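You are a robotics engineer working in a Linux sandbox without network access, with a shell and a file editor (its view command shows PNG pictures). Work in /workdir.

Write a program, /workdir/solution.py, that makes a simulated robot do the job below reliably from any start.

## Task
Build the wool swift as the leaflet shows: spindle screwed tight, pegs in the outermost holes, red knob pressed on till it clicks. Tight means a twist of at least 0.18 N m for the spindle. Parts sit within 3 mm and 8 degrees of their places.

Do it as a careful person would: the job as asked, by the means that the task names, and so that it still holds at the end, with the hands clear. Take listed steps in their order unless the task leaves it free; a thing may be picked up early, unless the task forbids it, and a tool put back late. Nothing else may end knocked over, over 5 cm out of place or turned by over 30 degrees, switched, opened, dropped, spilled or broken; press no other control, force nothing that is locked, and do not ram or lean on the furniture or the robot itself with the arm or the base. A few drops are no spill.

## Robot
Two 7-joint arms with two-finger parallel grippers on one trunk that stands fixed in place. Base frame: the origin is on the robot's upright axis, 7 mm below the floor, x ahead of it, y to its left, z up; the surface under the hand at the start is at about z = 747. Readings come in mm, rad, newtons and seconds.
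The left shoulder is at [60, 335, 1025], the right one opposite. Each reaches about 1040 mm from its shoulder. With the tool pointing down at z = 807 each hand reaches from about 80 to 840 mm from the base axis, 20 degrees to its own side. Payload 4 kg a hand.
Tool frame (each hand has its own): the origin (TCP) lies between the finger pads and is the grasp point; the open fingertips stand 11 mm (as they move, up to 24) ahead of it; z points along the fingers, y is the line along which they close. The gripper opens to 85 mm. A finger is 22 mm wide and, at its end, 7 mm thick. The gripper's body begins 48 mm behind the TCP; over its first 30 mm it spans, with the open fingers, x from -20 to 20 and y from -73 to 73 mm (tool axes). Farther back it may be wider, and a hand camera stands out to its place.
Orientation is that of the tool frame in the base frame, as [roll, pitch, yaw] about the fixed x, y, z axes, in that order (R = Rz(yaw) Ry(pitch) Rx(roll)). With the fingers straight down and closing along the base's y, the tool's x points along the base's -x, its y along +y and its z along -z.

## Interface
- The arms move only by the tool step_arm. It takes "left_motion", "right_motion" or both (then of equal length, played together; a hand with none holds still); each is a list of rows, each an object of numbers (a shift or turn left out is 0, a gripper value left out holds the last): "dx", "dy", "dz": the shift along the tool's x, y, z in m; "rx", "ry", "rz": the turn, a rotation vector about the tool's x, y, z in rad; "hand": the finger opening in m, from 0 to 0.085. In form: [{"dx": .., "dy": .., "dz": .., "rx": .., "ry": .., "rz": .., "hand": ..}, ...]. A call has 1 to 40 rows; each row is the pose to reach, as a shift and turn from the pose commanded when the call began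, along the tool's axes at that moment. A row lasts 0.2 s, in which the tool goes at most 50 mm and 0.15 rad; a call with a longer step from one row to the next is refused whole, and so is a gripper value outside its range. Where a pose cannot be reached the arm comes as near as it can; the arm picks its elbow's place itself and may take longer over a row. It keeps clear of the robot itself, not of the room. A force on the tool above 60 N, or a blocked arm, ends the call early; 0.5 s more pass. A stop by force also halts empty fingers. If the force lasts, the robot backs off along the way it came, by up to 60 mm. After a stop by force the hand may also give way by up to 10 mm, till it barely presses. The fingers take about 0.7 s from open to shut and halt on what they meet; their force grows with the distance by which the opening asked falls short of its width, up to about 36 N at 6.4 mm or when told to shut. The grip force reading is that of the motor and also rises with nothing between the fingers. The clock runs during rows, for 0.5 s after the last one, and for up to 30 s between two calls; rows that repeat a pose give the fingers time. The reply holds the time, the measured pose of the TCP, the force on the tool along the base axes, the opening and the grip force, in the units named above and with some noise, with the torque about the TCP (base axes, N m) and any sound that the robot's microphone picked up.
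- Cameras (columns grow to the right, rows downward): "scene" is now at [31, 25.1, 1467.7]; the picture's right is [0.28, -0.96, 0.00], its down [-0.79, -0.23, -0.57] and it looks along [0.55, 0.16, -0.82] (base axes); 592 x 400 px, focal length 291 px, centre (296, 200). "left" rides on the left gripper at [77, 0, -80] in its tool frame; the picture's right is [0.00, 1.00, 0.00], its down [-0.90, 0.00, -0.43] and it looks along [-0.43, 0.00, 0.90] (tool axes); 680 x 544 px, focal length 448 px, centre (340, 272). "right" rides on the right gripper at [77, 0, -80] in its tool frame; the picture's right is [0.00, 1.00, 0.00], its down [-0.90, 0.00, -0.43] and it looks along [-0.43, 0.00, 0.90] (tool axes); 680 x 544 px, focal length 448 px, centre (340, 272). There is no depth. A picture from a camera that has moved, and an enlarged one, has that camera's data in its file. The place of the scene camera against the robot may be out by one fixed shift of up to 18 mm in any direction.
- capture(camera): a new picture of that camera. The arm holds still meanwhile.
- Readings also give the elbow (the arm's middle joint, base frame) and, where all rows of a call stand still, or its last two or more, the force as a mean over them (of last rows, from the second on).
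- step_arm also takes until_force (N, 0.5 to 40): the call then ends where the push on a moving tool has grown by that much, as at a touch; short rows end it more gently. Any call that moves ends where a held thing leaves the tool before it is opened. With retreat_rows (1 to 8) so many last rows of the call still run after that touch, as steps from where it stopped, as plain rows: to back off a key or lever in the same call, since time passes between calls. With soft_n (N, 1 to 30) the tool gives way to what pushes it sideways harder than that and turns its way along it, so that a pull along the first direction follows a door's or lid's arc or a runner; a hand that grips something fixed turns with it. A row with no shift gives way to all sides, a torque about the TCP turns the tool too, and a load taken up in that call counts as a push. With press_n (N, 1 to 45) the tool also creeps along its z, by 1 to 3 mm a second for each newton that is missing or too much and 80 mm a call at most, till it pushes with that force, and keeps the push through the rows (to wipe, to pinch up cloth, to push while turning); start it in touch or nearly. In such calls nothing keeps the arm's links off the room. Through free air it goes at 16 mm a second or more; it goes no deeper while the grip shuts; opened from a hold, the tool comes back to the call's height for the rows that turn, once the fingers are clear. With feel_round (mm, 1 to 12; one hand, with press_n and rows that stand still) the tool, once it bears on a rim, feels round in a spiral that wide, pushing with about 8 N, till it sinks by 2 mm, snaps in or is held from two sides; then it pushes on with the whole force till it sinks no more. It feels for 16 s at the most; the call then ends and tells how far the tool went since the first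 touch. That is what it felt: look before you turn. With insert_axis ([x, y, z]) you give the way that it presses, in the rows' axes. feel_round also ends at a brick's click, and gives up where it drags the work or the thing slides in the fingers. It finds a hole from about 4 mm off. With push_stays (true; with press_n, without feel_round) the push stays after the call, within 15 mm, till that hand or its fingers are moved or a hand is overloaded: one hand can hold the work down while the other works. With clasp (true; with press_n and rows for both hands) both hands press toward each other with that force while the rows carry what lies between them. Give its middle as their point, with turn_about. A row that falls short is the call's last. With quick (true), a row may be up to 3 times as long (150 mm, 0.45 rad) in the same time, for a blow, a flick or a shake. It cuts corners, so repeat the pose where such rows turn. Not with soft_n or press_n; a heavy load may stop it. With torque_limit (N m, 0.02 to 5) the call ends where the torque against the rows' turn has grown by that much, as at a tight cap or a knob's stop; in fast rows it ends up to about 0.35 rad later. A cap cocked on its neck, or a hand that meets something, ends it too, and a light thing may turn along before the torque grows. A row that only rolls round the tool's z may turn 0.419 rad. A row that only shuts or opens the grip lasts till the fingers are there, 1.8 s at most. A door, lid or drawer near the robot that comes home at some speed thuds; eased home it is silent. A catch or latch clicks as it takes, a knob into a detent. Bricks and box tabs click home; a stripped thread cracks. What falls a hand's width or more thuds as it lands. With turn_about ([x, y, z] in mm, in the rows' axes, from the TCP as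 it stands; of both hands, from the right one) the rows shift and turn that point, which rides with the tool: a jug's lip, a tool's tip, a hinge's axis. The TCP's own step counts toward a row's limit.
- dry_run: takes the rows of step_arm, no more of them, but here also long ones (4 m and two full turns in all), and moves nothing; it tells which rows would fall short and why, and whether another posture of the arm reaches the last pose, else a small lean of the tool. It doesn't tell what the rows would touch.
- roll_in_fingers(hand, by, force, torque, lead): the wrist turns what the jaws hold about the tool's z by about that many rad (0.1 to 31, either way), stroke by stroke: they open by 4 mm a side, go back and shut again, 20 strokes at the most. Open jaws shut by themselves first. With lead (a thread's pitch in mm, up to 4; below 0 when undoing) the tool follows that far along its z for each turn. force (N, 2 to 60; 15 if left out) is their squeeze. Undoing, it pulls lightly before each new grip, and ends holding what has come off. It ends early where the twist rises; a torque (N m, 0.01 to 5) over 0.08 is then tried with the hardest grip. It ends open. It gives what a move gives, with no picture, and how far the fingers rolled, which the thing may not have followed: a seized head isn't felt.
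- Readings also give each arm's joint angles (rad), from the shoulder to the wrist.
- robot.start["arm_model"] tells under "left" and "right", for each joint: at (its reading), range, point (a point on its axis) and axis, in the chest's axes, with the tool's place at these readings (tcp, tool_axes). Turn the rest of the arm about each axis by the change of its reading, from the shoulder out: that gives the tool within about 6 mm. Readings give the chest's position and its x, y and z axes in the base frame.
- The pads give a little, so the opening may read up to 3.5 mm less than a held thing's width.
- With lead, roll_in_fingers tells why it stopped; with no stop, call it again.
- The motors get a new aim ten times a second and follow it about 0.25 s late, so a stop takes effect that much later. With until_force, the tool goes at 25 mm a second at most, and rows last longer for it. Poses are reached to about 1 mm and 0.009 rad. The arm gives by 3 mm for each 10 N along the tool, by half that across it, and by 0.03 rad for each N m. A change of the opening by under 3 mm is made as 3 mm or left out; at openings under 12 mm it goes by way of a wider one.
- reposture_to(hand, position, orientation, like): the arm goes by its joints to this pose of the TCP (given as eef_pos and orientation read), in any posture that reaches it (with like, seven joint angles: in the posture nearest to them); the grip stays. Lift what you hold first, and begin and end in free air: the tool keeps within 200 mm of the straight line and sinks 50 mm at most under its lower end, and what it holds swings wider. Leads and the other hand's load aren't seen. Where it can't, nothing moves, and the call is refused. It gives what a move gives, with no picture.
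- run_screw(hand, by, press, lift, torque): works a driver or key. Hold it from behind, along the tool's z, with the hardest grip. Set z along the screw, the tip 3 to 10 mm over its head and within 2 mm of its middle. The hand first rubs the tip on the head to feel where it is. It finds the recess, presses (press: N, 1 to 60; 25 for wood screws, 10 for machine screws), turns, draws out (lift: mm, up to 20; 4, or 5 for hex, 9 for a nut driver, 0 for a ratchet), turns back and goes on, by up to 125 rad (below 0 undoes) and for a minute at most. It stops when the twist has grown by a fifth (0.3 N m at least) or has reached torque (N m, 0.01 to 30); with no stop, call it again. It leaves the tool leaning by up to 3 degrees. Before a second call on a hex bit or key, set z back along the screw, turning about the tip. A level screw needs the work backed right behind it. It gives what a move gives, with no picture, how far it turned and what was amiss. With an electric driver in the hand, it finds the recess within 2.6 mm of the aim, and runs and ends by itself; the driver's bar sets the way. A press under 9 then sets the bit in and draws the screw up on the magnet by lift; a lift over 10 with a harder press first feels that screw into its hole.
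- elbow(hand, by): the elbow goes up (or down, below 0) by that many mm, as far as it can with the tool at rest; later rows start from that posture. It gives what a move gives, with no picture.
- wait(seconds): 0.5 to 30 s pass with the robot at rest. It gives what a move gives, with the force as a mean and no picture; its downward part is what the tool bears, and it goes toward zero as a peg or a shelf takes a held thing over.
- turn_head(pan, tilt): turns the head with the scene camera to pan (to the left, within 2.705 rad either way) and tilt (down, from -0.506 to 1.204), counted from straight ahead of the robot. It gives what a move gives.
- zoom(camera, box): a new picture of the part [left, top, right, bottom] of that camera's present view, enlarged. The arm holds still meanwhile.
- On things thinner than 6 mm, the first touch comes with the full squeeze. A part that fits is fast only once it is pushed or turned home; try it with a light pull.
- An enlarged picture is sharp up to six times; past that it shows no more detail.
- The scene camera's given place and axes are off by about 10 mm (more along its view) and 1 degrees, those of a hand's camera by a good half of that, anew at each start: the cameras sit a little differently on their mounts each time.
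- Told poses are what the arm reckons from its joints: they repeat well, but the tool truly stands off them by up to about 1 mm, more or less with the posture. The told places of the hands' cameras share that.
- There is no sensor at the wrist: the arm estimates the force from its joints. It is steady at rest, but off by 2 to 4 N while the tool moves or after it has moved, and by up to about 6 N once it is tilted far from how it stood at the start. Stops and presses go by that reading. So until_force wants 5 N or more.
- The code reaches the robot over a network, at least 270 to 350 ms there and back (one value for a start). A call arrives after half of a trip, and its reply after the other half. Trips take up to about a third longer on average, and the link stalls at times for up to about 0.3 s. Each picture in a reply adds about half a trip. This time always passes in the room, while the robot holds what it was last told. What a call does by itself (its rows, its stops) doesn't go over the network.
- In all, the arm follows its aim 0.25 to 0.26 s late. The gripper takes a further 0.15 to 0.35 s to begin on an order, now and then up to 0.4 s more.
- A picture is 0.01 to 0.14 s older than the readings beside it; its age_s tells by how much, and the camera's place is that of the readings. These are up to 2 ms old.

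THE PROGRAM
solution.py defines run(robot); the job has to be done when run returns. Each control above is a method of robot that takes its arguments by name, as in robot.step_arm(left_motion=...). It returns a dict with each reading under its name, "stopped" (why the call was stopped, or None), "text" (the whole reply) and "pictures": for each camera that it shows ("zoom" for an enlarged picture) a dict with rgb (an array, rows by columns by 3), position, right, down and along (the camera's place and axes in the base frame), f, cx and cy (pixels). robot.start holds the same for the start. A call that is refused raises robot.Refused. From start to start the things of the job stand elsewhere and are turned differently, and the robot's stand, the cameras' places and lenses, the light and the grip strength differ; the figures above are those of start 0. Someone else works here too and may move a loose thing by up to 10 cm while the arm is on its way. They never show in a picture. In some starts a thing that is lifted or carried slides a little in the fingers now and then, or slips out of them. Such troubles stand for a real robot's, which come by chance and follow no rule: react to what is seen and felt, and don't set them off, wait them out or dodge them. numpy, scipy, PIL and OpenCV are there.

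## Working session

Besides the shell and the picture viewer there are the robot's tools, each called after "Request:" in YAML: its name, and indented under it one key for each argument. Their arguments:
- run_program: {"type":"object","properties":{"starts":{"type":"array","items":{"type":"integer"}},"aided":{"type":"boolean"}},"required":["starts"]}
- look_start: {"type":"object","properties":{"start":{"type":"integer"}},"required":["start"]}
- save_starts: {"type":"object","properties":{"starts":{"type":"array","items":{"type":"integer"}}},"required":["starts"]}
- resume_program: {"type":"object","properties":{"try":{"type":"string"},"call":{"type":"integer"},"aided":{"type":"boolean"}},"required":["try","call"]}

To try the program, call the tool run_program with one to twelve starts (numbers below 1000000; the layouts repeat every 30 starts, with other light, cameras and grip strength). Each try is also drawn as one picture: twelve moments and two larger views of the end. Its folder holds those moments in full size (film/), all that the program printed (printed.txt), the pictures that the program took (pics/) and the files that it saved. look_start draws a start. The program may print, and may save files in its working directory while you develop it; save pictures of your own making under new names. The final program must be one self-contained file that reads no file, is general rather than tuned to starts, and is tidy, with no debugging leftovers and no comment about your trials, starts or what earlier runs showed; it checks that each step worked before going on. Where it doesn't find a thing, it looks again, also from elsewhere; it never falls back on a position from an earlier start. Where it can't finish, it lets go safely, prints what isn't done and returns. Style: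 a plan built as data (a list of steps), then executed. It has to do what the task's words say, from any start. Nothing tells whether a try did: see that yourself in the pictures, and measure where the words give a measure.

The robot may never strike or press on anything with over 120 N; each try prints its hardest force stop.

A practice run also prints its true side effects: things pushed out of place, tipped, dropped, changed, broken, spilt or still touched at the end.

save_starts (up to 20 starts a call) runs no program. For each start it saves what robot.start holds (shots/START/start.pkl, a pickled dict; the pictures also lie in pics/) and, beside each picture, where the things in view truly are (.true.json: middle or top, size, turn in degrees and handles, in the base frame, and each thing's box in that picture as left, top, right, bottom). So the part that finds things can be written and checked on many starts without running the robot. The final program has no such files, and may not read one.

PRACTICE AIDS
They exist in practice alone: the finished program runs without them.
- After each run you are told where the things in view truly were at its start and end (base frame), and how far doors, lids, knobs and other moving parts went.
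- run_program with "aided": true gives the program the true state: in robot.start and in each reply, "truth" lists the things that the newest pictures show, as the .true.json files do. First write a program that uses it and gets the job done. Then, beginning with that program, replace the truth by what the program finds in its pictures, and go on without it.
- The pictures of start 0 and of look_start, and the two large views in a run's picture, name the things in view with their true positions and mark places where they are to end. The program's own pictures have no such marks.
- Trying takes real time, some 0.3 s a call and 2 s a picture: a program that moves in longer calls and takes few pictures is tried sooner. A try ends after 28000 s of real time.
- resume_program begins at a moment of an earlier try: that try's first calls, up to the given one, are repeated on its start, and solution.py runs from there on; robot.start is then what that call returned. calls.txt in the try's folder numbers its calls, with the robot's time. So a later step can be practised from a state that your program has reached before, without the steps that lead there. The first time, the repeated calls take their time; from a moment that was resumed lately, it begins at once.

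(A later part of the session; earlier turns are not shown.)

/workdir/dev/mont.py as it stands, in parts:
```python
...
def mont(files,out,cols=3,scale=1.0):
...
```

Request:
run_program:
  starts: [1,2,5,8,12,16,19,26,29,13]
  aided: true

```text
start 1: the program ran to its end; ended at 115 s after 61 calls; force stops 0; side effects: none; picture: runs/015_start1/film.png
truly, at the start (base frame, mm): swift base middle [574.0, -30.0, 746.0], turned 165.0 degrees; cross foot middle [679.0, 95.0, 746.0], turned 165.0 degrees; thick washer middle [540.0, -307.0, 761.0], turned 147.0 degrees; swift arm middle [810.0, 211.0, 745.0], turned 5.0 degrees; swift arm middle [673.0, 317.0, 745.0], turned 12.0 degrees; skein peg middle [508.0, -209.0, 799.0], turned 147.0 degrees; skein peg middle [550.0, -236.0, 799.0], turned 147.0 degrees; skein peg middle [592.0, -263.0, 799.0], turned 147.0 degrees; skein peg middle [634.0, -290.0, 799.0], turned 147.0 degrees; spindle middle [740.0, -361.0, 755.0], turned 85.0 degrees; red knob middle [596.0, -343.0, 768.0], turned -123.0 degrees; drilled block middle [552.0, -279.0, 750.0], turned -123.0 degrees
truly, at the end (base frame, mm): swift base middle [574.0, -30.0, 746.0], turned 165.0 degrees; cross foot middle [679.0, 95.0, 746.0], turned 165.0 degrees; thick washer middle [540.0, -307.0, 761.0], turned 147.0 degrees; swift arm middle [810.0, 211.0, 745.0], turned 5.0 degrees; swift arm middle [673.0, 317.0, 745.0], turned 12.0 degrees; skein peg middle [508.0, -209.0, 799.0], turned 147.0 degrees; skein peg middle [550.0, -236.0, 799.0], turned 147.0 degrees; skein peg middle [592.0, -263.0, 799.0], turned 147.0 degrees; skein peg middle [634.0, -290.0, 799.0], turned 147.0 degrees; spindle middle [740.0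, -361.0, 755.0], turned 85.0 degrees; red knob middle [596.0, -343.0, 768.0], turned -123.0 degrees

start 2: the program ran to its end; ended at 115 s after 64 calls; force stops 0; side effects: none; picture: runs/015_start2/film.png
truly, at the start (base frame, mm): swift base middle [556.0, 1.0, 741.0], turned 79.0 degrees; cross foot middle [450.0, 122.0, 741.0], turned -87.0 degrees; thick washer middle [514.0, -332.0, 757.0], turned 167.0 degrees; swift arm middle [674.0, 11.0, 740.0], turned 86.0 degrees; swift arm middle [696.0, 312.0, 740.0], turned -16.0 degrees; skein peg middle [450.0, -251.0, 794.0], turned 167.0 degrees; skein peg middle [499.0, -262.0, 794.0], turned 167.0 degrees; skein peg middle [548.0, -273.0, 794.0], turned 167.0 degrees; skein peg middle [597.0, -284.0, 794.0], turned 167.0 degrees; spindle middle [617.0, -467.0, 751.0], turned 120.0 degrees; red knob middle [579.0, -347.0, 763.0], turned -103.0 degrees; drilled block middle [516.0, -301.0, 745.0], turned -103.0 degrees; leaflet middle [847.0, -22.0, 865.0], turned -97.0 degrees
truly, at the end (base frame, mm): swift base middle [556.0, 1.0, 741.0], turned 79.0 degrees; cross foot middle [450.0, 122.0, 741.0], turned -87.0 degrees; thick washer middle [514.0, -332.0, 757.0], turned 167.0 degrees; swift arm middle [674.0, 11.0, 740.0], turned 86.0 degrees; swift arm middle [696.0, 312.0, 740.0], turned -16.0 degrees; skein peg middle [450.0, -251.0, 794.0], turned 167.0 degrees; skein peg middle [499.0, -262.0, 794.0], turned 167.0 degrees; skein peg middle [548.0, -273.0, 794.0], turned 167.0 degrees; skein peg middle [597.0, -284.0, 794.0], turned 167.0 degrees; spindle middle [617.0, -467.0, 751.0], turned 120.0 degrees; red knob middle [579.0, -347.0, 763.0], turned -103.0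 degrees; drilled block middle [516.0, -301.0, 745.0], turned -103.0 degrees

start 5: the program ran to its end; ended at 119 s after 66 calls; force stops 0; side effects: none; picture: runs/015_start5/film.png
truly, at the start (base frame, mm): swift base middle [393.0, 34.0, 748.0], turned 58.0 degrees; cross foot middle [611.0, 176.0, 748.0], turned 135.0 degrees; thick washer middle [546.0, -377.0, 763.0], turned 152.0 degrees; swift arm middle [594.0, 349.0, 747.0], turned -5.0 degrees; swift arm middle [555.0, 435.0, 747.0], turned -3.0 degrees; skein peg middle [505.0, -282.0, 801.0], turned 152.0 degrees; skein peg middle [550.0, -305.0, 801.0], turned 152.0 degrees; skein peg middle [594.0, -328.0, 801.0], turned 152.0 degrees; skein peg middle [638.0, -352.0, 801.0], turned 152.0 degrees; spindle middle [426.0, -365.0, 759.0], turned 119.0 degrees; red knob middle [605.0, -408.0, 770.0], turned -118.0 degrees; drilled block middle [555.0, -348.0, 752.0], turned -118.0 degrees
truly, at the end (base frame, mm): swift base middle [393.0, 34.0, 748.0], turned 58.0 degrees; cross foot middle [611.0, 176.0, 748.0], turned 135.0 degrees; thick washer middle [546.0, -377.0, 763.0], turned 152.0 degrees; swift arm middle [594.0, 349.0, 747.0], turned -5.0 degrees; swift arm middle [555.0, 435.0, 747.0], turned -3.0 degrees; skein peg middle [505.0, -282.0, 801.0], turned 152.0 degrees; skein peg middle [550.0, -305.0, 801.0], turned 152.0 degrees; skein peg middle [594.0, -328.0, 801.0], turned 152.0 degrees; skein peg middle [638.0, -352.0, 801.0], turned 152.0 degrees; spindle middle [426.0, -365.0, 759.0], turned 119.0 degrees; red knob middle [605.0, -408.0, 770.0], turned -118.0 degrees; drilled block middle [555.0, -348.0, 752.0], turned -118.0 degrees

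start 8: the program ran to its end; ended at 127 s after 65 calls; force stops 0; side effects: none; picture: runs/015_start8/film.png
truly, at the start (base frame, mm): swift base middle [485.0, -110.0, 752.0], turned 7.0 degrees; cross foot middle [438.0, 86.0, 752.0], turned 42.0 degrees; thick washer middle [523.0, -386.0, 768.0], turned -172.0 degrees; swift arm middle [628.0, 272.0, 751.0], turned 6.0 degrees; swift arm middle [548.0, 378.0, 751.0], turned -8.0 degrees; skein peg middle [434.0, -333.0, 805.0], turned -172.0 degrees; skein peg middle [484.0, -326.0, 805.0], turned -172.0 degrees; skein peg middle [533.0, -318.0, 805.0], turned -172.0 degrees; skein peg middle [583.0, -311.0, 805.0], turned -172.0 degrees; spindle middle [273.0, -163.0, 762.0], turned 130.0 degrees; red knob middle [589.0, -376.0, 774.0], turned -82.0 degrees; drilled block middle [514.0, -357.0, 756.0], turned -82.0 degrees; wool ball middle [744.0, -551.0, 773.0], turned -133.0 degrees
truly, at the end (base frame, mm): swift base middle [485.0, -110.0, 752.0], turned 7.0 degrees; cross foot middle [438.0, 86.0, 752.0], turned 42.0 degrees; thick washer middle [523.0, -386.0, 768.0], turned -172.0 degrees; swift arm middle [628.0, 272.0, 751.0], turned 6.0 degrees; swift arm middle [548.0, 378.0, 751.0], turned -8.0 degrees; skein peg middle [434.0, -333.0, 805.0], turned -172.0 degrees; skein peg middle [484.0, -326.0, 805.0], turned -172.0 degrees; skein peg middle [533.0, -318.0, 805.0], turned -172.0 degrees; skein peg middle [583.0, -311.0, 805.0], turned -172.0 degrees; spindle middle [273.0, -163.0, 762.0], turned 130.0 degrees; red knob middle [589.0, -376.0, 774.0], turned -82.0 degrees; drilled block middle [514.0, -357.0, 756.0], turned -82.0 degrees
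 r 117.0 [ 272.7 -252.4  928.6] F [0.5, -0.3, -1.4] g 84.8 0.0 ['right hand out of reach, approached as far as the arm can: row 7 (row 7: joint 4 at its end (1 is at the shoulder); short by 35.0 mm and 0.035 rad)']

start 12: the program ran to its end; ended at 122 s after 65 calls; force stops 0; side effects: none; picture: runs/015_start12/film.png
truly, at the start (base frame, mm): swift base middle [482.0, 136.0, 758.0], turned -97.0 degrees; cross foot middle [497.0, 321.0, 758.0], turned -4.0 degrees; thick washer middle [499.0, -231.0, 774.0], turned -171.0 degrees; swift arm middle [526.0, 397.0, 757.0], turned -1.0 degrees; swift arm middle [532.0, 476.0, 757.0], turned 3.0 degrees; skein peg middle [410.0, -180.0, 811.0], turned -171.0 degrees; skein peg middle [459.0, -172.0, 811.0], turned -171.0 degrees; skein peg middle [508.0, -164.0, 811.0], turned -171.0 degrees; skein peg middle [558.0, -156.0, 811.0], turned -171.0 degrees; spindle middle [355.0, -13.0, 768.0], turned 21.0 degrees; red knob middle [565.0, -221.0, 780.0], turned -81.0 degrees; drilled block middle [489.0, -203.0, 762.0], turned -81.0 degrees; leaflet middle [728.0, 50.0, 882.0], turned -91.0 degrees
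truly, at the end (base frame, mm): swift base middle [482.0, 136.0, 758.0], turned -97.0 degrees; cross foot middle [497.0, 321.0, 758.0], turned -4.0 degrees; thick washer middle [499.0, -231.0, 774.0], turned -171.0 degrees; swift arm middle [526.0, 397.0, 757.0], turned -1.0 degrees; swift arm middle [532.0, 476.0, 757.0], turned 3.0 degrees; skein peg middle [410.0, -180.0, 811.0], turned -171.0 degrees; skein peg middle [459.0, -172.0, 811.0], turned -171.0 degrees; skein peg middle [508.0, -164.0, 811.0], turned -171.0 degrees; skein peg middle [558.0, -156.0, 811.0], turned -171.0 degrees; spindle middle [355.0, -13.0, 768.0], turned 21.0 degrees; red knob middle [565.0, -221.0, 780.0], turned -81.0 degrees

start 16: the program ran to its end; ended at 103 s after 59 calls; force stops 0; side effects: none; picture: runs/015_start16/film.png
truly, at the start (base frame, mm): swift base middle [580.0, 192.0, 741.0], turned -177.0 degrees; cross foot middle [577.0, 62.0, 741.0], turned 158.0 degrees; thick washer middle [580.0, -291.0, 757.0], turned -179.0 degrees; swift arm middle [633.0, 249.0, 740.0], turned -1.0 degrees; swift arm middle [733.0, 329.0, 740.0], turned 1.0 degrees; skein peg middle [498.0, -228.0, 794.0], turned -179.0 degrees; skein peg middle [548.0, -227.0, 794.0], turned -179.0 degrees; skein peg middle [598.0, -226.0, 794.0], turned -179.0 degrees; skein peg middle [648.0, -225.0, 794.0], turned -179.0 degrees; spindle middle [653.0, -366.0, 751.0], turned 90.0 degrees; red knob middle [647.0, -290.0, 763.0], turned -89.0 degrees; drilled block middle [574.0, -261.0, 745.0], turned -89.0 degrees
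truly, at the end (base frame, mm): swift base middle [580.0, 192.0, 741.0], turned -177.0 degrees; cross foot middle [577.0, 62.0, 741.0], turned 158.0 degrees; thick washer middle [580.0, -291.0, 757.0], turned -179.0 degrees; swift arm middle [633.0, 249.0, 740.0], turned -1.0 degrees; swift arm middle [733.0, 329.0, 740.0], turned 1.0 degrees; skein peg middle [498.0, -228.0, 794.0], turned -179.0 degrees; skein peg middle [548.0, -227.0, 794.0], turned -179.0 degrees; skein peg middle [598.0, -226.0, 794.0], turned -179.0 degrees; skein peg middle [648.0, -225.0, 794.0], turned -179.0 degrees; spindle middle [653.0, -366.0, 751.0], turned 90.0 degrees; red knob middle [647.0, -290.0, 763.0], turned -89.0 degrees

start 19: the program ran to its end; ended at 114 s after 62 calls; force stops 0; side effects: none; picture: runs/015_start19/film.png
truly, at the start (base frame, mm): swift base middle [546.0, -41.0, 755.0], turned -89.0 degrees; cross foot middle [690.0, 432.0, 755.0], turned -174.0 degrees; thick washer middle [606.0, -343.0, 770.0], turned -170.0 degrees; swift arm middle [668.0, 248.0, 754.0], turned 7.0 degrees; swift arm middle [738.0, 345.0, 754.0], turned -2.0 degrees; skein peg middle [515.0, -294.0, 808.0], turned -170.0 degrees; skein peg middle [564.0, -285.0, 808.0], turned -170.0 degrees; skein peg middle [614.0, -276.0, 808.0], turned -170.0 degrees; skein peg middle [663.0, -267.0, 808.0], turned -170.0 degrees; spindle middle [740.0, -100.0, 764.0], turned 59.0 degrees; red knob middle [672.0, -331.0, 777.0], turned -80.0 degrees; drilled block middle [595.0, -315.0, 759.0], turned -80.0 degrees
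truly, at the end (base frame, mm): swift base middle [546.0, -41.0, 755.0], turned -89.0 degrees; cross foot middle [690.0, 432.0, 755.0], turned -174.0 degrees; thick washer middle [606.0, -343.0, 770.0], turned -170.0 degrees; swift arm middle [668.0, 248.0, 754.0], turned 7.0 degrees; swift arm middle [738.0, 345.0, 754.0], turned -2.0 degrees; skein peg middle [515.0, -294.0, 808.0], turned -170.0 degrees; skein peg middle [564.0, -285.0, 808.0], turned -170.0 degrees; skein peg middle [614.0, -276.0, 808.0], turned -170.0 degrees; skein peg middle [663.0, -267.0, 808.0], turned -170.0 degrees; spindle middle [740.0, -100.0, 764.0], turned 59.0 degrees; red knob middle [672.0, -331.0, 777.0], turned -80.0 degrees

start 26: the program ran to its end; ended at 123 s after 65 calls; force stops 0; side effects: none; picture: runs/015_start26/film.png
truly, at the start (base frame, mm): swift base middle [367.0, 86.0, 745.0], turned -8.0 degrees; cross foot middle [600.0, 257.0, 745.0], turned -79.0 degrees; thick washer middle [390.0, -193.0, 761.0], turned -155.0 degrees; swift arm middle [519.0, 616.0, 744.0], turned 2.0 degrees; swift arm middle [520.0, 490.0, 744.0], turned -6.0 degrees; skein peg middle [290.0, -168.0, 798.0], turned -155.0 degrees; skein peg middle [335.0, -147.0, 798.0], turned -155.0 degrees; skein peg middle [380.0, -125.0, 798.0], turned -155.0 degrees; skein peg middle [426.0, -104.0, 798.0], turned -155.0 degrees; spindle middle [553.0, -50.0, 755.0], turned -85.0 degrees; red knob middle [451.0, -164.0, 767.0], turned -65.0 degrees; drilled block middle [373.0, -168.0, 749.0], turned -65.0 degrees; wool ball middle [789.0, -379.0, 766.0], turned -126.0 degrees; wool ball middle [823.0, -277.0, 766.0], turned -176.0 degrees; leaflet middle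 [784.0, 53.0, 869.0], turned -93.0 degrees
truly, at the end (base frame, mm): swift base middle [367.0, 86.0, 745.0], turned -8.0 degrees; cross foot middle [600.0, 257.0, 745.0], turned -79.0 degrees; thick washer middle [390.0, -193.0, 761.0], turned -155.0 degrees; swift arm middle [519.0, 616.0, 744.0], turned 2.0 degrees; swift arm middle [520.0, 490.0, 744.0], turned -6.0 degrees; skein peg middle [290.0, -168.0, 798.0], turned -155.0 degrees; skein peg middle [335.0, -147.0, 798.0], turned -155.0 degrees; skein peg middle [380.0, -125.0, 798.0], turned -155.0 degrees; skein peg middle [426.0, -104.0, 798.0], turned -155.0 degrees; spindle middle [553.0, -50.0, 755.0], turned -85.0 degrees; red knob middle [451.0, -164.0, 767.0], turned -65.0 degrees

start 29: the program ran to its end; ended at 121 s after 67 calls; force stops 0; side effects: none; picture: runs/015_start29/film.png
truly, at the start (base frame, mm): swift base middle [321.0, -149.0, 743.0], turned 64.0 degrees; cross foot middle [442.0, 2.0, 743.0], turned -93.0 degrees; thick washer middle [555.0, -286.0, 759.0], turned -152.0 degrees; swift arm middle [543.0, 222.0, 742.0], turned 179.0 degrees; swift arm middle [487.0, 327.0, 742.0], turned 1.0 degrees; skein peg middle [454.0, -266.0, 796.0], turned -152.0 degrees; skein peg middle [498.0, -243.0, 796.0], turned -152.0 degrees; skein peg middle [542.0, -220.0, 796.0], turned -152.0 degrees; skein peg middle [586.0, -196.0, 796.0], turned -152.0 degrees; spindle middle [448.0, -429.0, 753.0], turned 160.0 degrees; red knob middle [614.0, -255.0, 765.0], turned -62.0 degrees; drilled block middle [536.0, -262.0, 747.0], turned -62.0 degrees; leaflet middle [807.0, -102.0, 867.0], turned -89.0 degrees; wool ball middle [767.0, -503.0, 764.0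], turned -130.0 degrees; wool ball middle [806.0, -402.0, 764.0], turned -180.0 degrees
truly, at the end (base frame, mm): swift base middle [321.0, -149.0, 743.0], turned 64.0 degrees; cross foot middle [442.0, 2.0, 743.0], turned -93.0 degrees; thick washer middle [555.0, -286.0, 759.0], turned -152.0 degrees; swift arm middle [543.0, 222.0, 742.0], turned 179.0 degrees; swift arm middle [487.0, 327.0, 742.0], turned 1.0 degrees; skein peg middle [454.0, -266.0, 796.0], turned -152.0 degrees; skein peg middle [498.0, -243.0, 796.0], turned -152.0 degrees; skein peg middle [542.0, -220.0, 796.0], turned -152.0 degrees; skein peg middle [586.0, -196.0, 796.0], turned -152.0 degrees; spindle middle [448.0, -429.0, 753.0], turned 160.0 degrees; red knob middle [614.0, -255.0, 765.0], turned -62.0 degrees
 r 76.6 [ 277.6 -172.6  886.7] F [-1.3, 1.1, 2.5] g 85.1 0.0 ['right hand out of reach, approached as far as the arm can: row 11 (row 11: joint 4 at its end (1 is at the shoulder); short by 8.0 mm and 0.157 rad)']

start 13: the program ran to its end; ended at 121 s after 65 calls; force stops 0; side effects: none; picture: runs/015_start13/film.png
truly, at the start (base frame, mm): swift base middle [482.0, 123.0, 748.0], turned 78.0 degrees; cross foot middle [709.0, 254.0, 748.0], turned -12.0 degrees; thick washer middle [575.0, -356.0, 764.0], turned -153.0 degrees; swift arm middle [600.0, 440.0, 747.0], turned 176.0 degrees; swift arm middle [575.0, 360.0, 747.0], turned 4.0 degrees; skein peg middle [474.0, -333.0, 801.0], turned -153.0 degrees; skein peg middle [519.0, -311.0, 801.0], turned -153.0 degrees; skein peg middle [564.0, -289.0, 801.0], turned -153.0 degrees; skein peg middle [609.0, -266.0, 801.0], turned -153.0 degrees; spindle middle [537.0,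 -126.0, 758.0], turned 121.0 degrees; red knob middle [635.0, -326.0, 770.0], turned -63.0 degrees; drilled block middle [557.0, -331.0, 752.0], turned -63.0 degrees; leaflet middle [811.0, -49.0, 872.0], turned -77.0 degrees
truly, at the end (base frame, mm): swift base middle [482.0, 123.0, 748.0], turned 78.0 degrees; cross foot middle [709.0, 254.0, 748.0], turned -12.0 degrees; thick washer middle [575.0, -356.0, 764.0], turned -153.0 degrees; swift arm middle [600.0, 440.0, 747.0], turned 176.0 degrees; swift arm middle [575.0, 360.0, 747.0], turned 4.0 degrees; skein peg middle [474.0, -333.0, 801.0], turned -153.0 degrees; skein peg middle [519.0, -311.0, 801.0], turned -153.0 degrees; skein peg middle [564.0, -289.0, 801.0], turned -153.0 degrees; skein peg middle [609.0, -266.0, 801.0], turned -153.0 degrees; spindle middle [537.0, -126.0, 758.0], turned 121.0 degrees; red knob middle [635.0, -326.0, 770.0], turned -63.0 degrees; drilled block middle [557.0, -331.0, 752.0], turned -63.0 degrees
```

```bash
cd /workdir; ls runs; du -sh runs; df -h . | tail -1
```

```text
003_start6
004_start0
005_start7
006_start23
007_start23
008_start23
009_start23
010_start23
011_start23
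012_start23
013_start23
014_start23
015_start1
015_start12
015_start13
015_start16
015_start19
015_start2
015_start26
015_start29
015_start5
015_start8
718M	runs
/dev/vda        252G  2.2G   79G   3% /
```

```bash
cd /workdir && ls && ls src dev runs | head -80 && cat src/a_geometry.py
```

```text
dev
pics
runs
shots
solution.py
src
start0
tmp
dev:
m0.py
mont.py
x0.py
x1.py

runs:
003_start6
004_start0
005_start7
006_start23
007_start23
008_start23
009_start23
010_start23
011_start23
012_start23
013_start23
014_start23
015_start1
015_start12
015_start13
015_start16
015_start19
015_start2
015_start26
015_start29
015_start5
015_start8

src:
a_geometry.py
"""Builds the wool swift in the leaflet's order. Lengths are in mm, angles in degrees."""
import itertools
from dataclasses import dataclass

import cv2
import numpy as np
from scipy import ndimage
from scipy.spatial.transform import Rotation

# ---------------------------------------------------------------- geometry

UP = np.array([0.0, 0.0, 1.0])


class Trouble(Exception):
    """Something did not go as planned; the step may be tried again."""


class Pose:
    """A rigid placement: axes R and origin p."""

    def __init__(self, R=None, p=(0, 0, 0)):
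        self.R = np.eye(3) if R is None else np.asarray(R, float)
        self.p = np.asarray(p, float)

    def __matmul__(self, other):
        if isinstance(other, Pose):
            return Pose(self.R @ other.R, self.R @ other.p + self.p)
        return np.asarray(other, float) @ self.R.T + self.p

    x = property(lambda self: self.R[:, 0])
    y = property(lambda self: self.R[:, 1])
    z = property(lambda self: self.R[:, 2])
    inv = property(lambda self: Pose(self.R.T, -self.R.T @ self.p))
    heading = property(lambda self: bearing(self.x))
    tilt = property(lambda self: angle_between(self.z, UP))

    def shifted(self, by):
        return Pose(self.R, self.p + by)

    def raised(self, by):
        return self.shifted(by * UP)

    def nudged(self, change):
        """Shifted (mm) and turned (rad) by six numbers, in its own axes."""
        return self @ Pose(turn(change[3:]), change[:3])


def turn(vector):
    return cv2.Rodrigues(np.array(vector, float))[0]


def turn_vector(R):
    return Rotation.from_matrix(R).as_rotvec()


def norm(v):
    return np.linalg.norm(v, axis=-1)


def unit(v):
    return v / np.maximum(norm(v), 1e-9)[..., None]


def towards(heading):
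    a = np.radians(heading)
    return np.stack([np.cos(a), np.sin(a), 0 * a], -1)


def bearing(v):
    return np.degrees(np.arctan2(v[1], v[0]))


def wrap(angle, period=360):
    return (angle + period / 2) % period - period / 2


def angle_between(a, b):
    return np.degrees(np.arccos(np.clip(unit(a) @ unit(b), -1, 1)))


def swing(a, b):
    """The least turn that takes direction a to direction b, as a vector."""
    return unit(np.cross(a, b)) * np.radians(angle_between(a, b))


def level(p, heading=0.0):
    return Pose(turn(UP * np.radians(heading)), p)


def pointing_down(p, heading, lean=0.0):
    """A tool pose with the camera's side towards heading; a positive lean raises the camera."""
    return level(p, heading) @ Pose(np.diag([1.0, -1, -1]) @ turn([0, np.radians(lean), 0]))


def blend(a, b, shares, laps=0):
    """Poses on the straight way from a to b, with so many extra turns about their z."""
    tip = swing(a.z, b.z)
    rest = a.R.T @ turn(tip).T @ b.R
    roll = np.arctan2(rest[1, 0], rest[0, 0]) + 2 * np.pi * laps
    if callable(shares):
        shares = shares(norm(b.p - a.p), np.hypot(norm(tip), roll))
    return [Pose(turn(tip * s) @ a.R @ turn(UP * roll * s), a.p + s * (b.p - a.p)) for s in shares]


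def box_distance(points, boxes):
    """Signed distance of each point to the nearest of the boxes, given as (low, high) corners."""
    out = np.maximum(boxes[:, 0] - points[:, None], points[:, None] - boxes[:, 1])
    return (norm(np.maximum(out, 0)) + np.minimum(out.max(-1), 0)).min(1)


def box_corners(boxes):
    return np.array([c for box in boxes for c in itertools.product(*box.T)])


def behind_boxes(eye, points, boxes):
    """Which of the points the boxes hide from the eye."""
    ray = (points - eye + 1e-9)[:, None]
    a, b = (boxes[:, 0] - eye) / ray, (boxes[:, 1] - eye) / ray
    enter, leave = np.minimum(a, b).max(-1), np.maximum(a, b).min(-1)
    return ((enter < leave) & (enter > 0) & (enter < 0.995)).any(1)
```

```bash
cd /workdir && cat dev/m0.py && cat dev/mont.py && sed -n '/^def go/,$p' solution.py
```

```text
UPPER_ARM, FOREARM, WRIST = 421.0, 314.0, 309.5
class Hand:
    def __init__(self, robot, side):
        self.robot, self.side = robot, side
        self.shoulder = np.array([60, 335 if side=='left' else -335, 1025.])
        self.read(robot.wait(seconds=0.5))
    def read(self, r):
        s=self.side
        self.reply=r
        self.pose = Pose(Rotation.from_euler('xyz', r[s+'_orientation']).as_matrix(), r[s+'_eef_pos'])
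        self.gap=r[s+'_finger_gap']; self.joints=r[s+'_joint angles']
        return r
    def posture(self, pose):
        span = pose.p - WRIST * pose.z - self.shoulder
        reach = norm(span)
        along = span / reach
        a = np.clip((reach**2 + UPPER_ARM**2 - FOREARM**2) / (2 * reach), -UPPER_ARM, UPPER_ARM)
        elbow = a * along + np.sqrt(UPPER_ARM**2 - a**2) * unit(UP - along[2] * along)
        hinge = np.cross(span - elbow, pose.z)
        return reach, angle_between(span - elbow, pose.z), np.degrees(np.arctan2(hinge @ pose.x, -hinge @ pose.y))
    def show(self,t=''):
        L=self.reply; h=self.side
        ex=[l[:150] for l in L['text'].split('\n') if not l.startswith(('time','left_','right_','chest','head','left joints','right joints'))]
        print(t,h[0],L['time'],self.pose.p,'F',L[h+'_ft_force'],'g',L[h+'_finger_gap'],L[h+'_gripper_force'],ex or '')
    def move(self, goal, gap=None, step=40, t=None, hold=1, **kw):
        def shares(d,a):
            n=int(np.ceil(max(d/step,a/0.13,1e-3))); return np.arange(1,n+1)/n
        best=None
        for laps in (0,1,-1):
            path=blend(self.pose,goal,shares,laps)
            tw=np.unwrap([self.posture(p)[2] for p in [self.pose]+path],period=360)
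            q7=np.degrees(self.joints[6])*(1 if self.side=='right' else -1)
            tw+=360*round((q7-tw[0])/360)
            if best is None or abs(tw[-1])<best[0]: best=abs(tw[-1]),path
        path=best[1]+[goal]*hold; frm=self.pose
        n=40 if kw else 22
        for i in range(0,len(path),n):
            rows=[]
            for p in path[i:i+n]:
                d=frm.inv@p
                rows.append(dict(zip(['dx','dy','dz','rx','ry','rz'],map(float,np.r_[d.p/1000,turn_vector(d.R)]))))
                if gap is not None: rows[-1]['hand']=gap/1000
            frm=p
            self.read(self.robot.step_arm(**{self.side+'_motion':rows},**kw))
            if 'out of reach' in self.reply['text']: self.show(); raise Trouble('reach')
        if t is not None or kw or self.reply['stopped']: self.show(t or '')
    def settle(self,goal):
        for i in range(4):
            e=goal.p-self.pose.p
            if norm(e[:2])<0.3 and abs(e[2])<1: break
            self.move(goal,step=10)
        print('settle',i,np.round(e,1),np.round(self.posture(self.pose)),np.round(np.degrees(self.joints)))
    def up(self,d,**kw): self.move(self.pose.raised(d),**kw)
    def grip(self,g):
        self.read(self.robot.step_arm(**{self.side+'_motion':[dict(hand=g/1000)]}))
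        if g==0: self.show('grip')
    def snap(self,*names,cam=None):
        cam=cam or self.side
        r=self.robot.capture(camera=cam); p=r['pictures'][cam]
        LOG.append(dict(cam=cam,pic=p,R=self.pose.R,p=self.pose.p,gap=self.gap,truth=r.get('truth')))
        T={}
        for t in r.get('truth',[]):
            T.setdefault(t['name'],[]).append(t)
            if t['name'] in names: print('   ',t['name'],t['centre'],t['yaw'],t['tilt'],t['foot_top_z'])
        self.pic=p
        return T
    def zoom(self,P,k):
        pic=self.pic
        d=np.array(P)-pic['position']; u=pic['cx']+pic['f']*(d@pic['right'])/(d@pic['along']); v=pic['cy']+pic['f']*(d@pic['down'])/(d@pic['along'])
        H,W=pic['rgb'].shape[:2]; w,hh=W/k/2,H/k/2
        u=min(max(u,w),W-w); v=min(max(v,hh),H-hh)
        r=self.robot.zoom(camera=self.side,box=[int(u-w),int(v-hh),int(u-w)+int(2*w),int(v-hh)+int(2*hh)])
        LOG.append(dict(cam=self.side,pic=r['pictures']['zoom'],R=self.pose.R,p=self.pose.p,gap=self.gap,truth=r.get('truth'),zoom=k))
LOG=[]
np.set_printoptions(precision=2,suppress=True,linewidth=200)
def run(robot):
    import pickle
    try: go(robot,Hand(robot,'left'),Hand(robot,'right'))
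    except Trouble as e: print('trouble',e)
    finally: pickle.dump(LOG,open('log.pkl','wb'))
pd=pointing_down
import sys,cv2,numpy as np,os
def mont(files,out,cols=3,scale=1.0):
    ims=[]
    for f in files:
        im=cv2.imread(f) if isinstance(f,str) else f.copy()
        if isinstance(f,str): cv2.putText(im,os.path.basename(f),(5,18),0,0.6,(0,255,255),2)
        ims.append(im)
    H=max(i.shape[0] for i in ims);W=max(i.shape[1] for i in ims)
    rows=(len(ims)+cols-1)//cols
    M=np.zeros((rows*H,cols*W,3),np.uint8)
    for k,i in enumerate(ims): M[k//cols*H:k//cols*H+i.shape[0],k%cols*W:k%cols*W+i.shape[1]]=i
    if scale!=1: M=cv2.resize(M,None,fx=scale,fy=scale,interpolation=cv2.INTER_AREA)
    cv2.imwrite(out,M)
if __name__=='__main__':
    mont(sys.argv[4:],sys.argv[1],int(sys.argv[2]),float(sys.argv[3]))
def go(robot,L,R):
    T={}
    for t in robot.start['truth']: T.setdefault(t['name'],[]).append(t)
    zt=T['swift base'][0]['foot_top_z'][0]
    C=lambda n,i=0: np.array(T[n][i]['centre'])
    def park(h): h.move(pd([330,450*np.sign(h.shoulder[1]),zt+380],-90*np.sign(h.shoulder[1])),gap=85)
    def view(h,P,rel,lean,dist,xo):
        g=pd([0,0,0],bearing(P-h.shoulder)+rel,lean)
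        g=g.shifted(P-g@[xo,0,dist])
        if h.posture(g)[0]>715 or g.p[0]>700: return
        try: h.move(g,hold=3)
        except Trouble: pass
        h.snap(); return True
    for h in (L,R):
        h.snap()
    park(L); park(R)
    robot.turn_head(pan=0.05,tilt=0.95)
    L.snap(cam='scene'); L.side='scene'
    for y in (330,0,-330): L.zoom([520,y,zt],2.2)
    L.side='left'
    for h in (L,R):
        B=C('swift base')
        view(h,B,-100,0,170,20); view(h,B,0,25,150,10); view(h,B,100,0,190,50); view(h,B,40,-15,140,10)
        h.move(pd([430,0,zt+150],0),hold=3); h.snap()
        for g in (50,16): h.grip(g); h.up(0,hold=2); h.snap()
        h.grip(85); h.up(100)
        if h is L:
            view(h,C('cross foot'),0,15,200,30); view(h,C('swift arm'),-80,0,290,30); view(h,C('swift arm',1),0,15,160,10)
        else:
            view(h,C('drilled block'),-90,0,220,20); view(h,C('drilled block'),30,10,220,20)
            view(h,C('spindle'),0,20,170,20); view(h,C('spindle'),90,0,170,10)
        h.up(60); park(h)
    for e in LOG: e['truth0']=robot.start['truth']
```

```bash
cd /workdir && python -c "
import pickle,sys,cv2
sys.path.insert(0,'dev')
from mont import mont
L=pickle.load(open('runs/015_start1/log.pkl','rb'))
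print(len(L))
ims=[]
for i,e in enumerate(L):
    im=e['pic']['rgb'][...,::-1].copy(); cv2.putText(im,f'{i} {e[\"cam\"]}',(5,30),0,1,(0,255,255),2); ims.append(im)
mont(ims,'tmp/m.png',5,0.5)
print(L[2]['truth0'][:3])
print([t['name'] for t in L[2]['truth0']])
print({k:v for k,v in L[7]['pic'].items() if k!='rgb'})
"
```

```text
24
[{'name': 'swift base', 'centre': [574.0, -30.0, 746.0], 'size': [270.0, 30.0, 18.0], 'yaw': 165.0, 'tilt': 0, 'foot_top_z': [737.0, 755.0]}, {'name': 'cross foot', 'centre': [679.0, 95.0, 746.0], 'size': [270.0, 30.0, 18.0], 'yaw': 165.0, 'tilt': 0, 'foot_top_z': [737.0, 755.0]}, {'name': 'thick washer', 'centre': [540.0, -307.0, 761.0], 'size': [42.0, 42.0, 9.0], 'yaw': 147.0, 'tilt': 0, 'foot_top_z': [757.0, 766.0]}]
['swift base', 'cross foot', 'thick washer', 'swift arm', 'swift arm', 'skein peg', 'skein peg', 'skein peg', 'skein peg', 'spindle', 'red knob', 'drilled block']
{'position': array([544.1,  -8.2, 982. ]), 'right': array([-0.5806, -0.8141, -0.001 ]), 'down': array([-0.8141,  0.5806,  0.0045]), 'along': array([-0.0031,  0.0035, -1.    ]), 'f': 448.3, 'cx': 340.0, 'cy': 272.0, 'age_s': 0.024}
```

View /workdir/tmp/m.png

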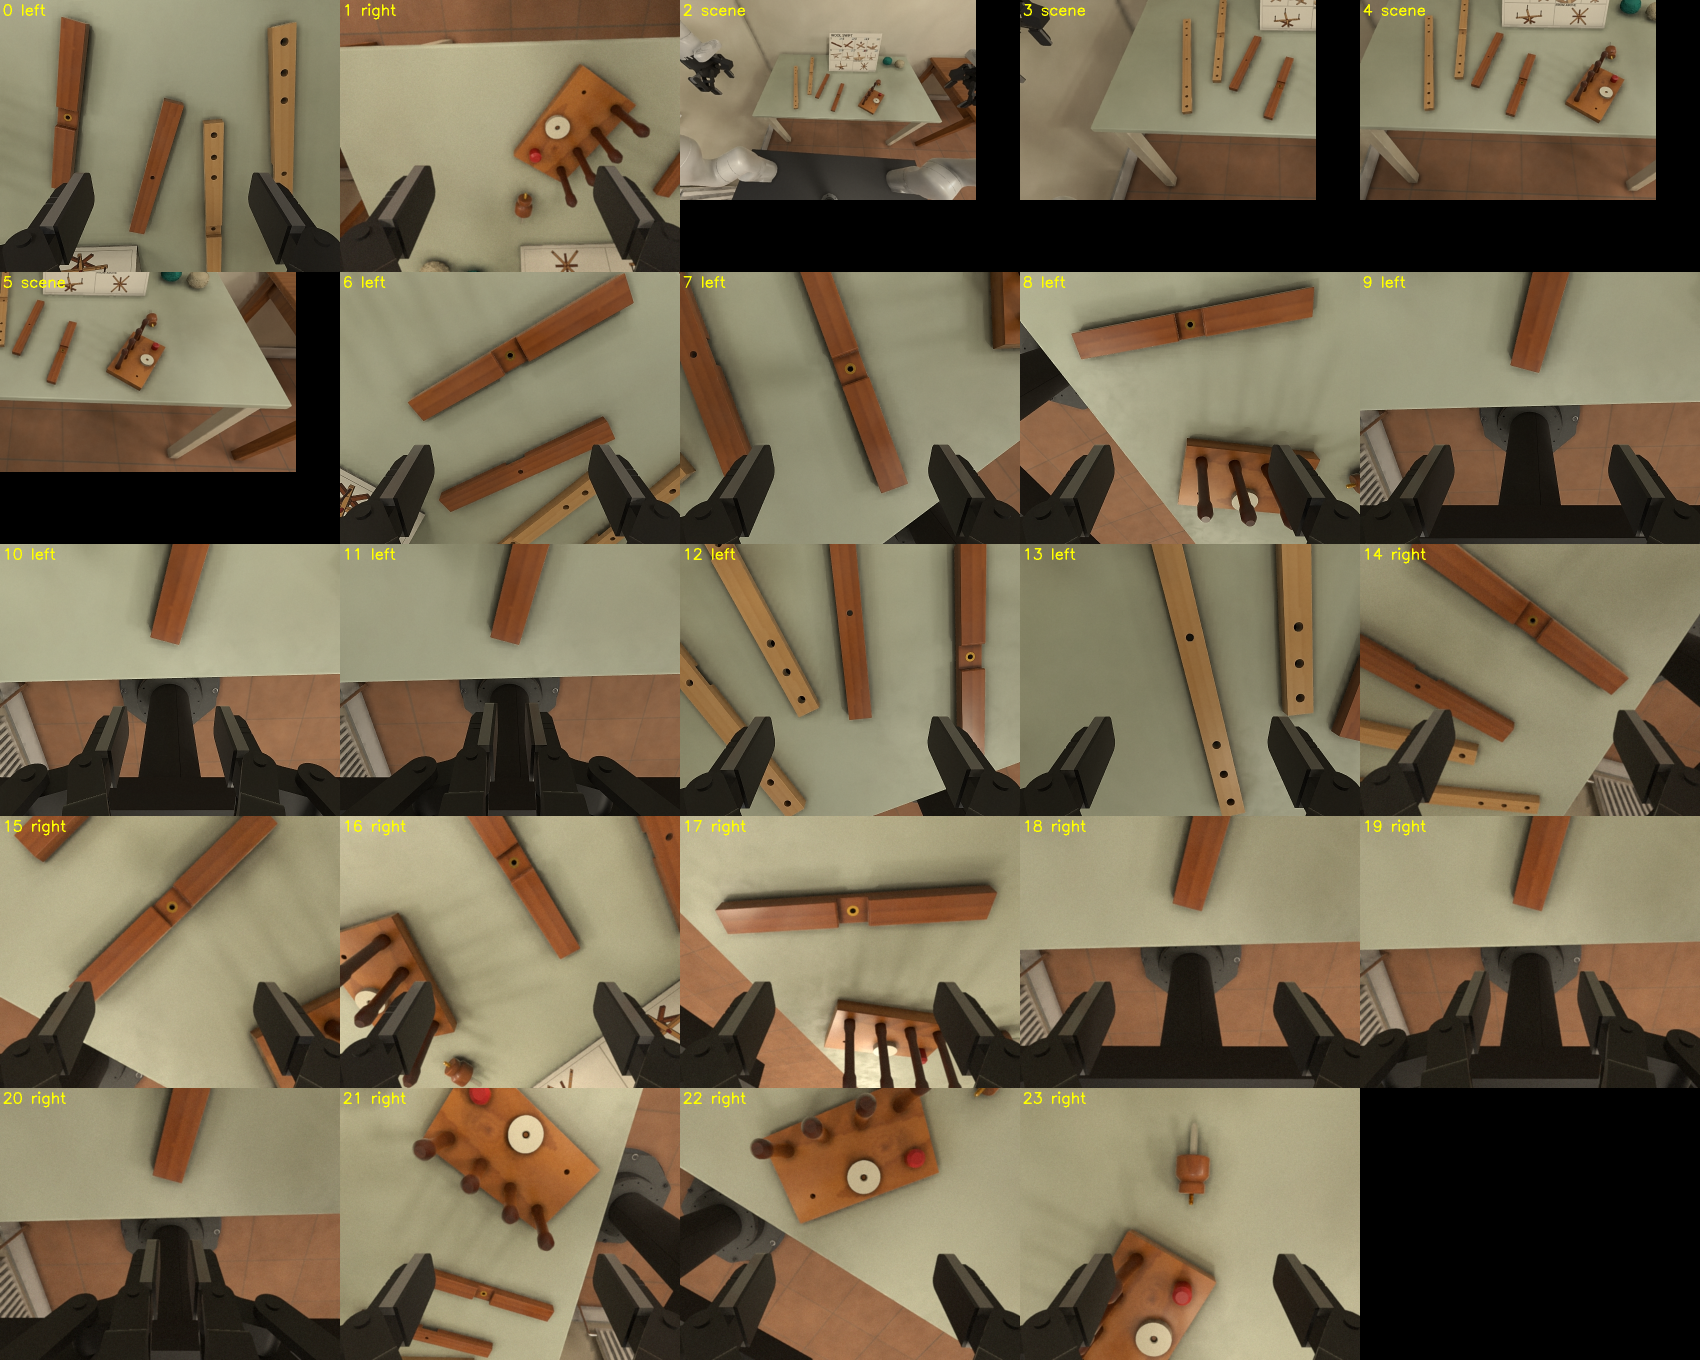

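Request:
save_starts:
  starts: [30,31,32,33,34,35,36,37,38,39,40,41,42,43,44,45,46,47,48,49]

```text
shots/30: start.pkl, pics/000_scene.true.json, pics/000_right.true.json, pics/000_left.true.json
shots/31: start.pkl, pics/000_scene.true.json, pics/000_right.true.json, pics/000_left.true.json
shots/32: start.pkl, pics/000_scene.true.json, pics/000_right.true.json, pics/000_left.true.json
shots/33: start.pkl, pics/000_scene.true.json, pics/000_right.true.json, pics/000_left.true.json
shots/34: start.pkl, pics/000_scene.true.json, pics/000_right.true.json, pics/000_left.true.json
shots/35: start.pkl, pics/000_scene.true.json, pics/000_right.true.json, pics/000_left.true.json
shots/36: start.pkl, pics/000_scene.true.json, pics/000_right.true.json, pics/000_left.true.json
shots/37: start.pkl, pics/000_scene.true.json, pics/000_right.true.json, pics/000_left.true.json
shots/38: start.pkl, pics/000_scene.true.json, pics/000_right.true.json, pics/000_left.true.json
shots/39: start.pkl, pics/000_scene.true.json, pics/000_right.true.json, pics/000_left.true.json
shots/40: start.pkl, pics/000_scene.true.json, pics/000_right.true.json, pics/000_left.true.json
shots/41: start.pkl, pics/000_scene.true.json, pics/000_right.true.json, pics/000_left.true.json
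shots/42: start.pkl, pics/000_scene.true.json, pics/000_right.true.json, pics/000_left.true.json
shots/43: start.pkl, pics/000_scene.true.json, pics/000_right.true.json, pics/000_left.true.json
shots/44: start.pkl, pics/000_scene.true.json, pics/000_right.true.json, pics/000_left.true.json
shots/45: start.pkl, pics/000_scene.true.json, pics/000_right.true.json, pics/000_left.true.json
shots/46: start.pkl, pics/000_scene.true.json, pics/000_right.true.json, pics/000_left.true.json
shots/47: start.pkl, pics/000_scene.true.json, pics/000_right.true.json, pics/000_left.true.json
shots/48: start.pkl, pics/000_scene.true.json, pics/000_right.true.json, pics/000_left.true.json
shots/49: start.pkl, pics/000_scene.true.json, pics/000_right.true.json, pics/000_left.true.json
```

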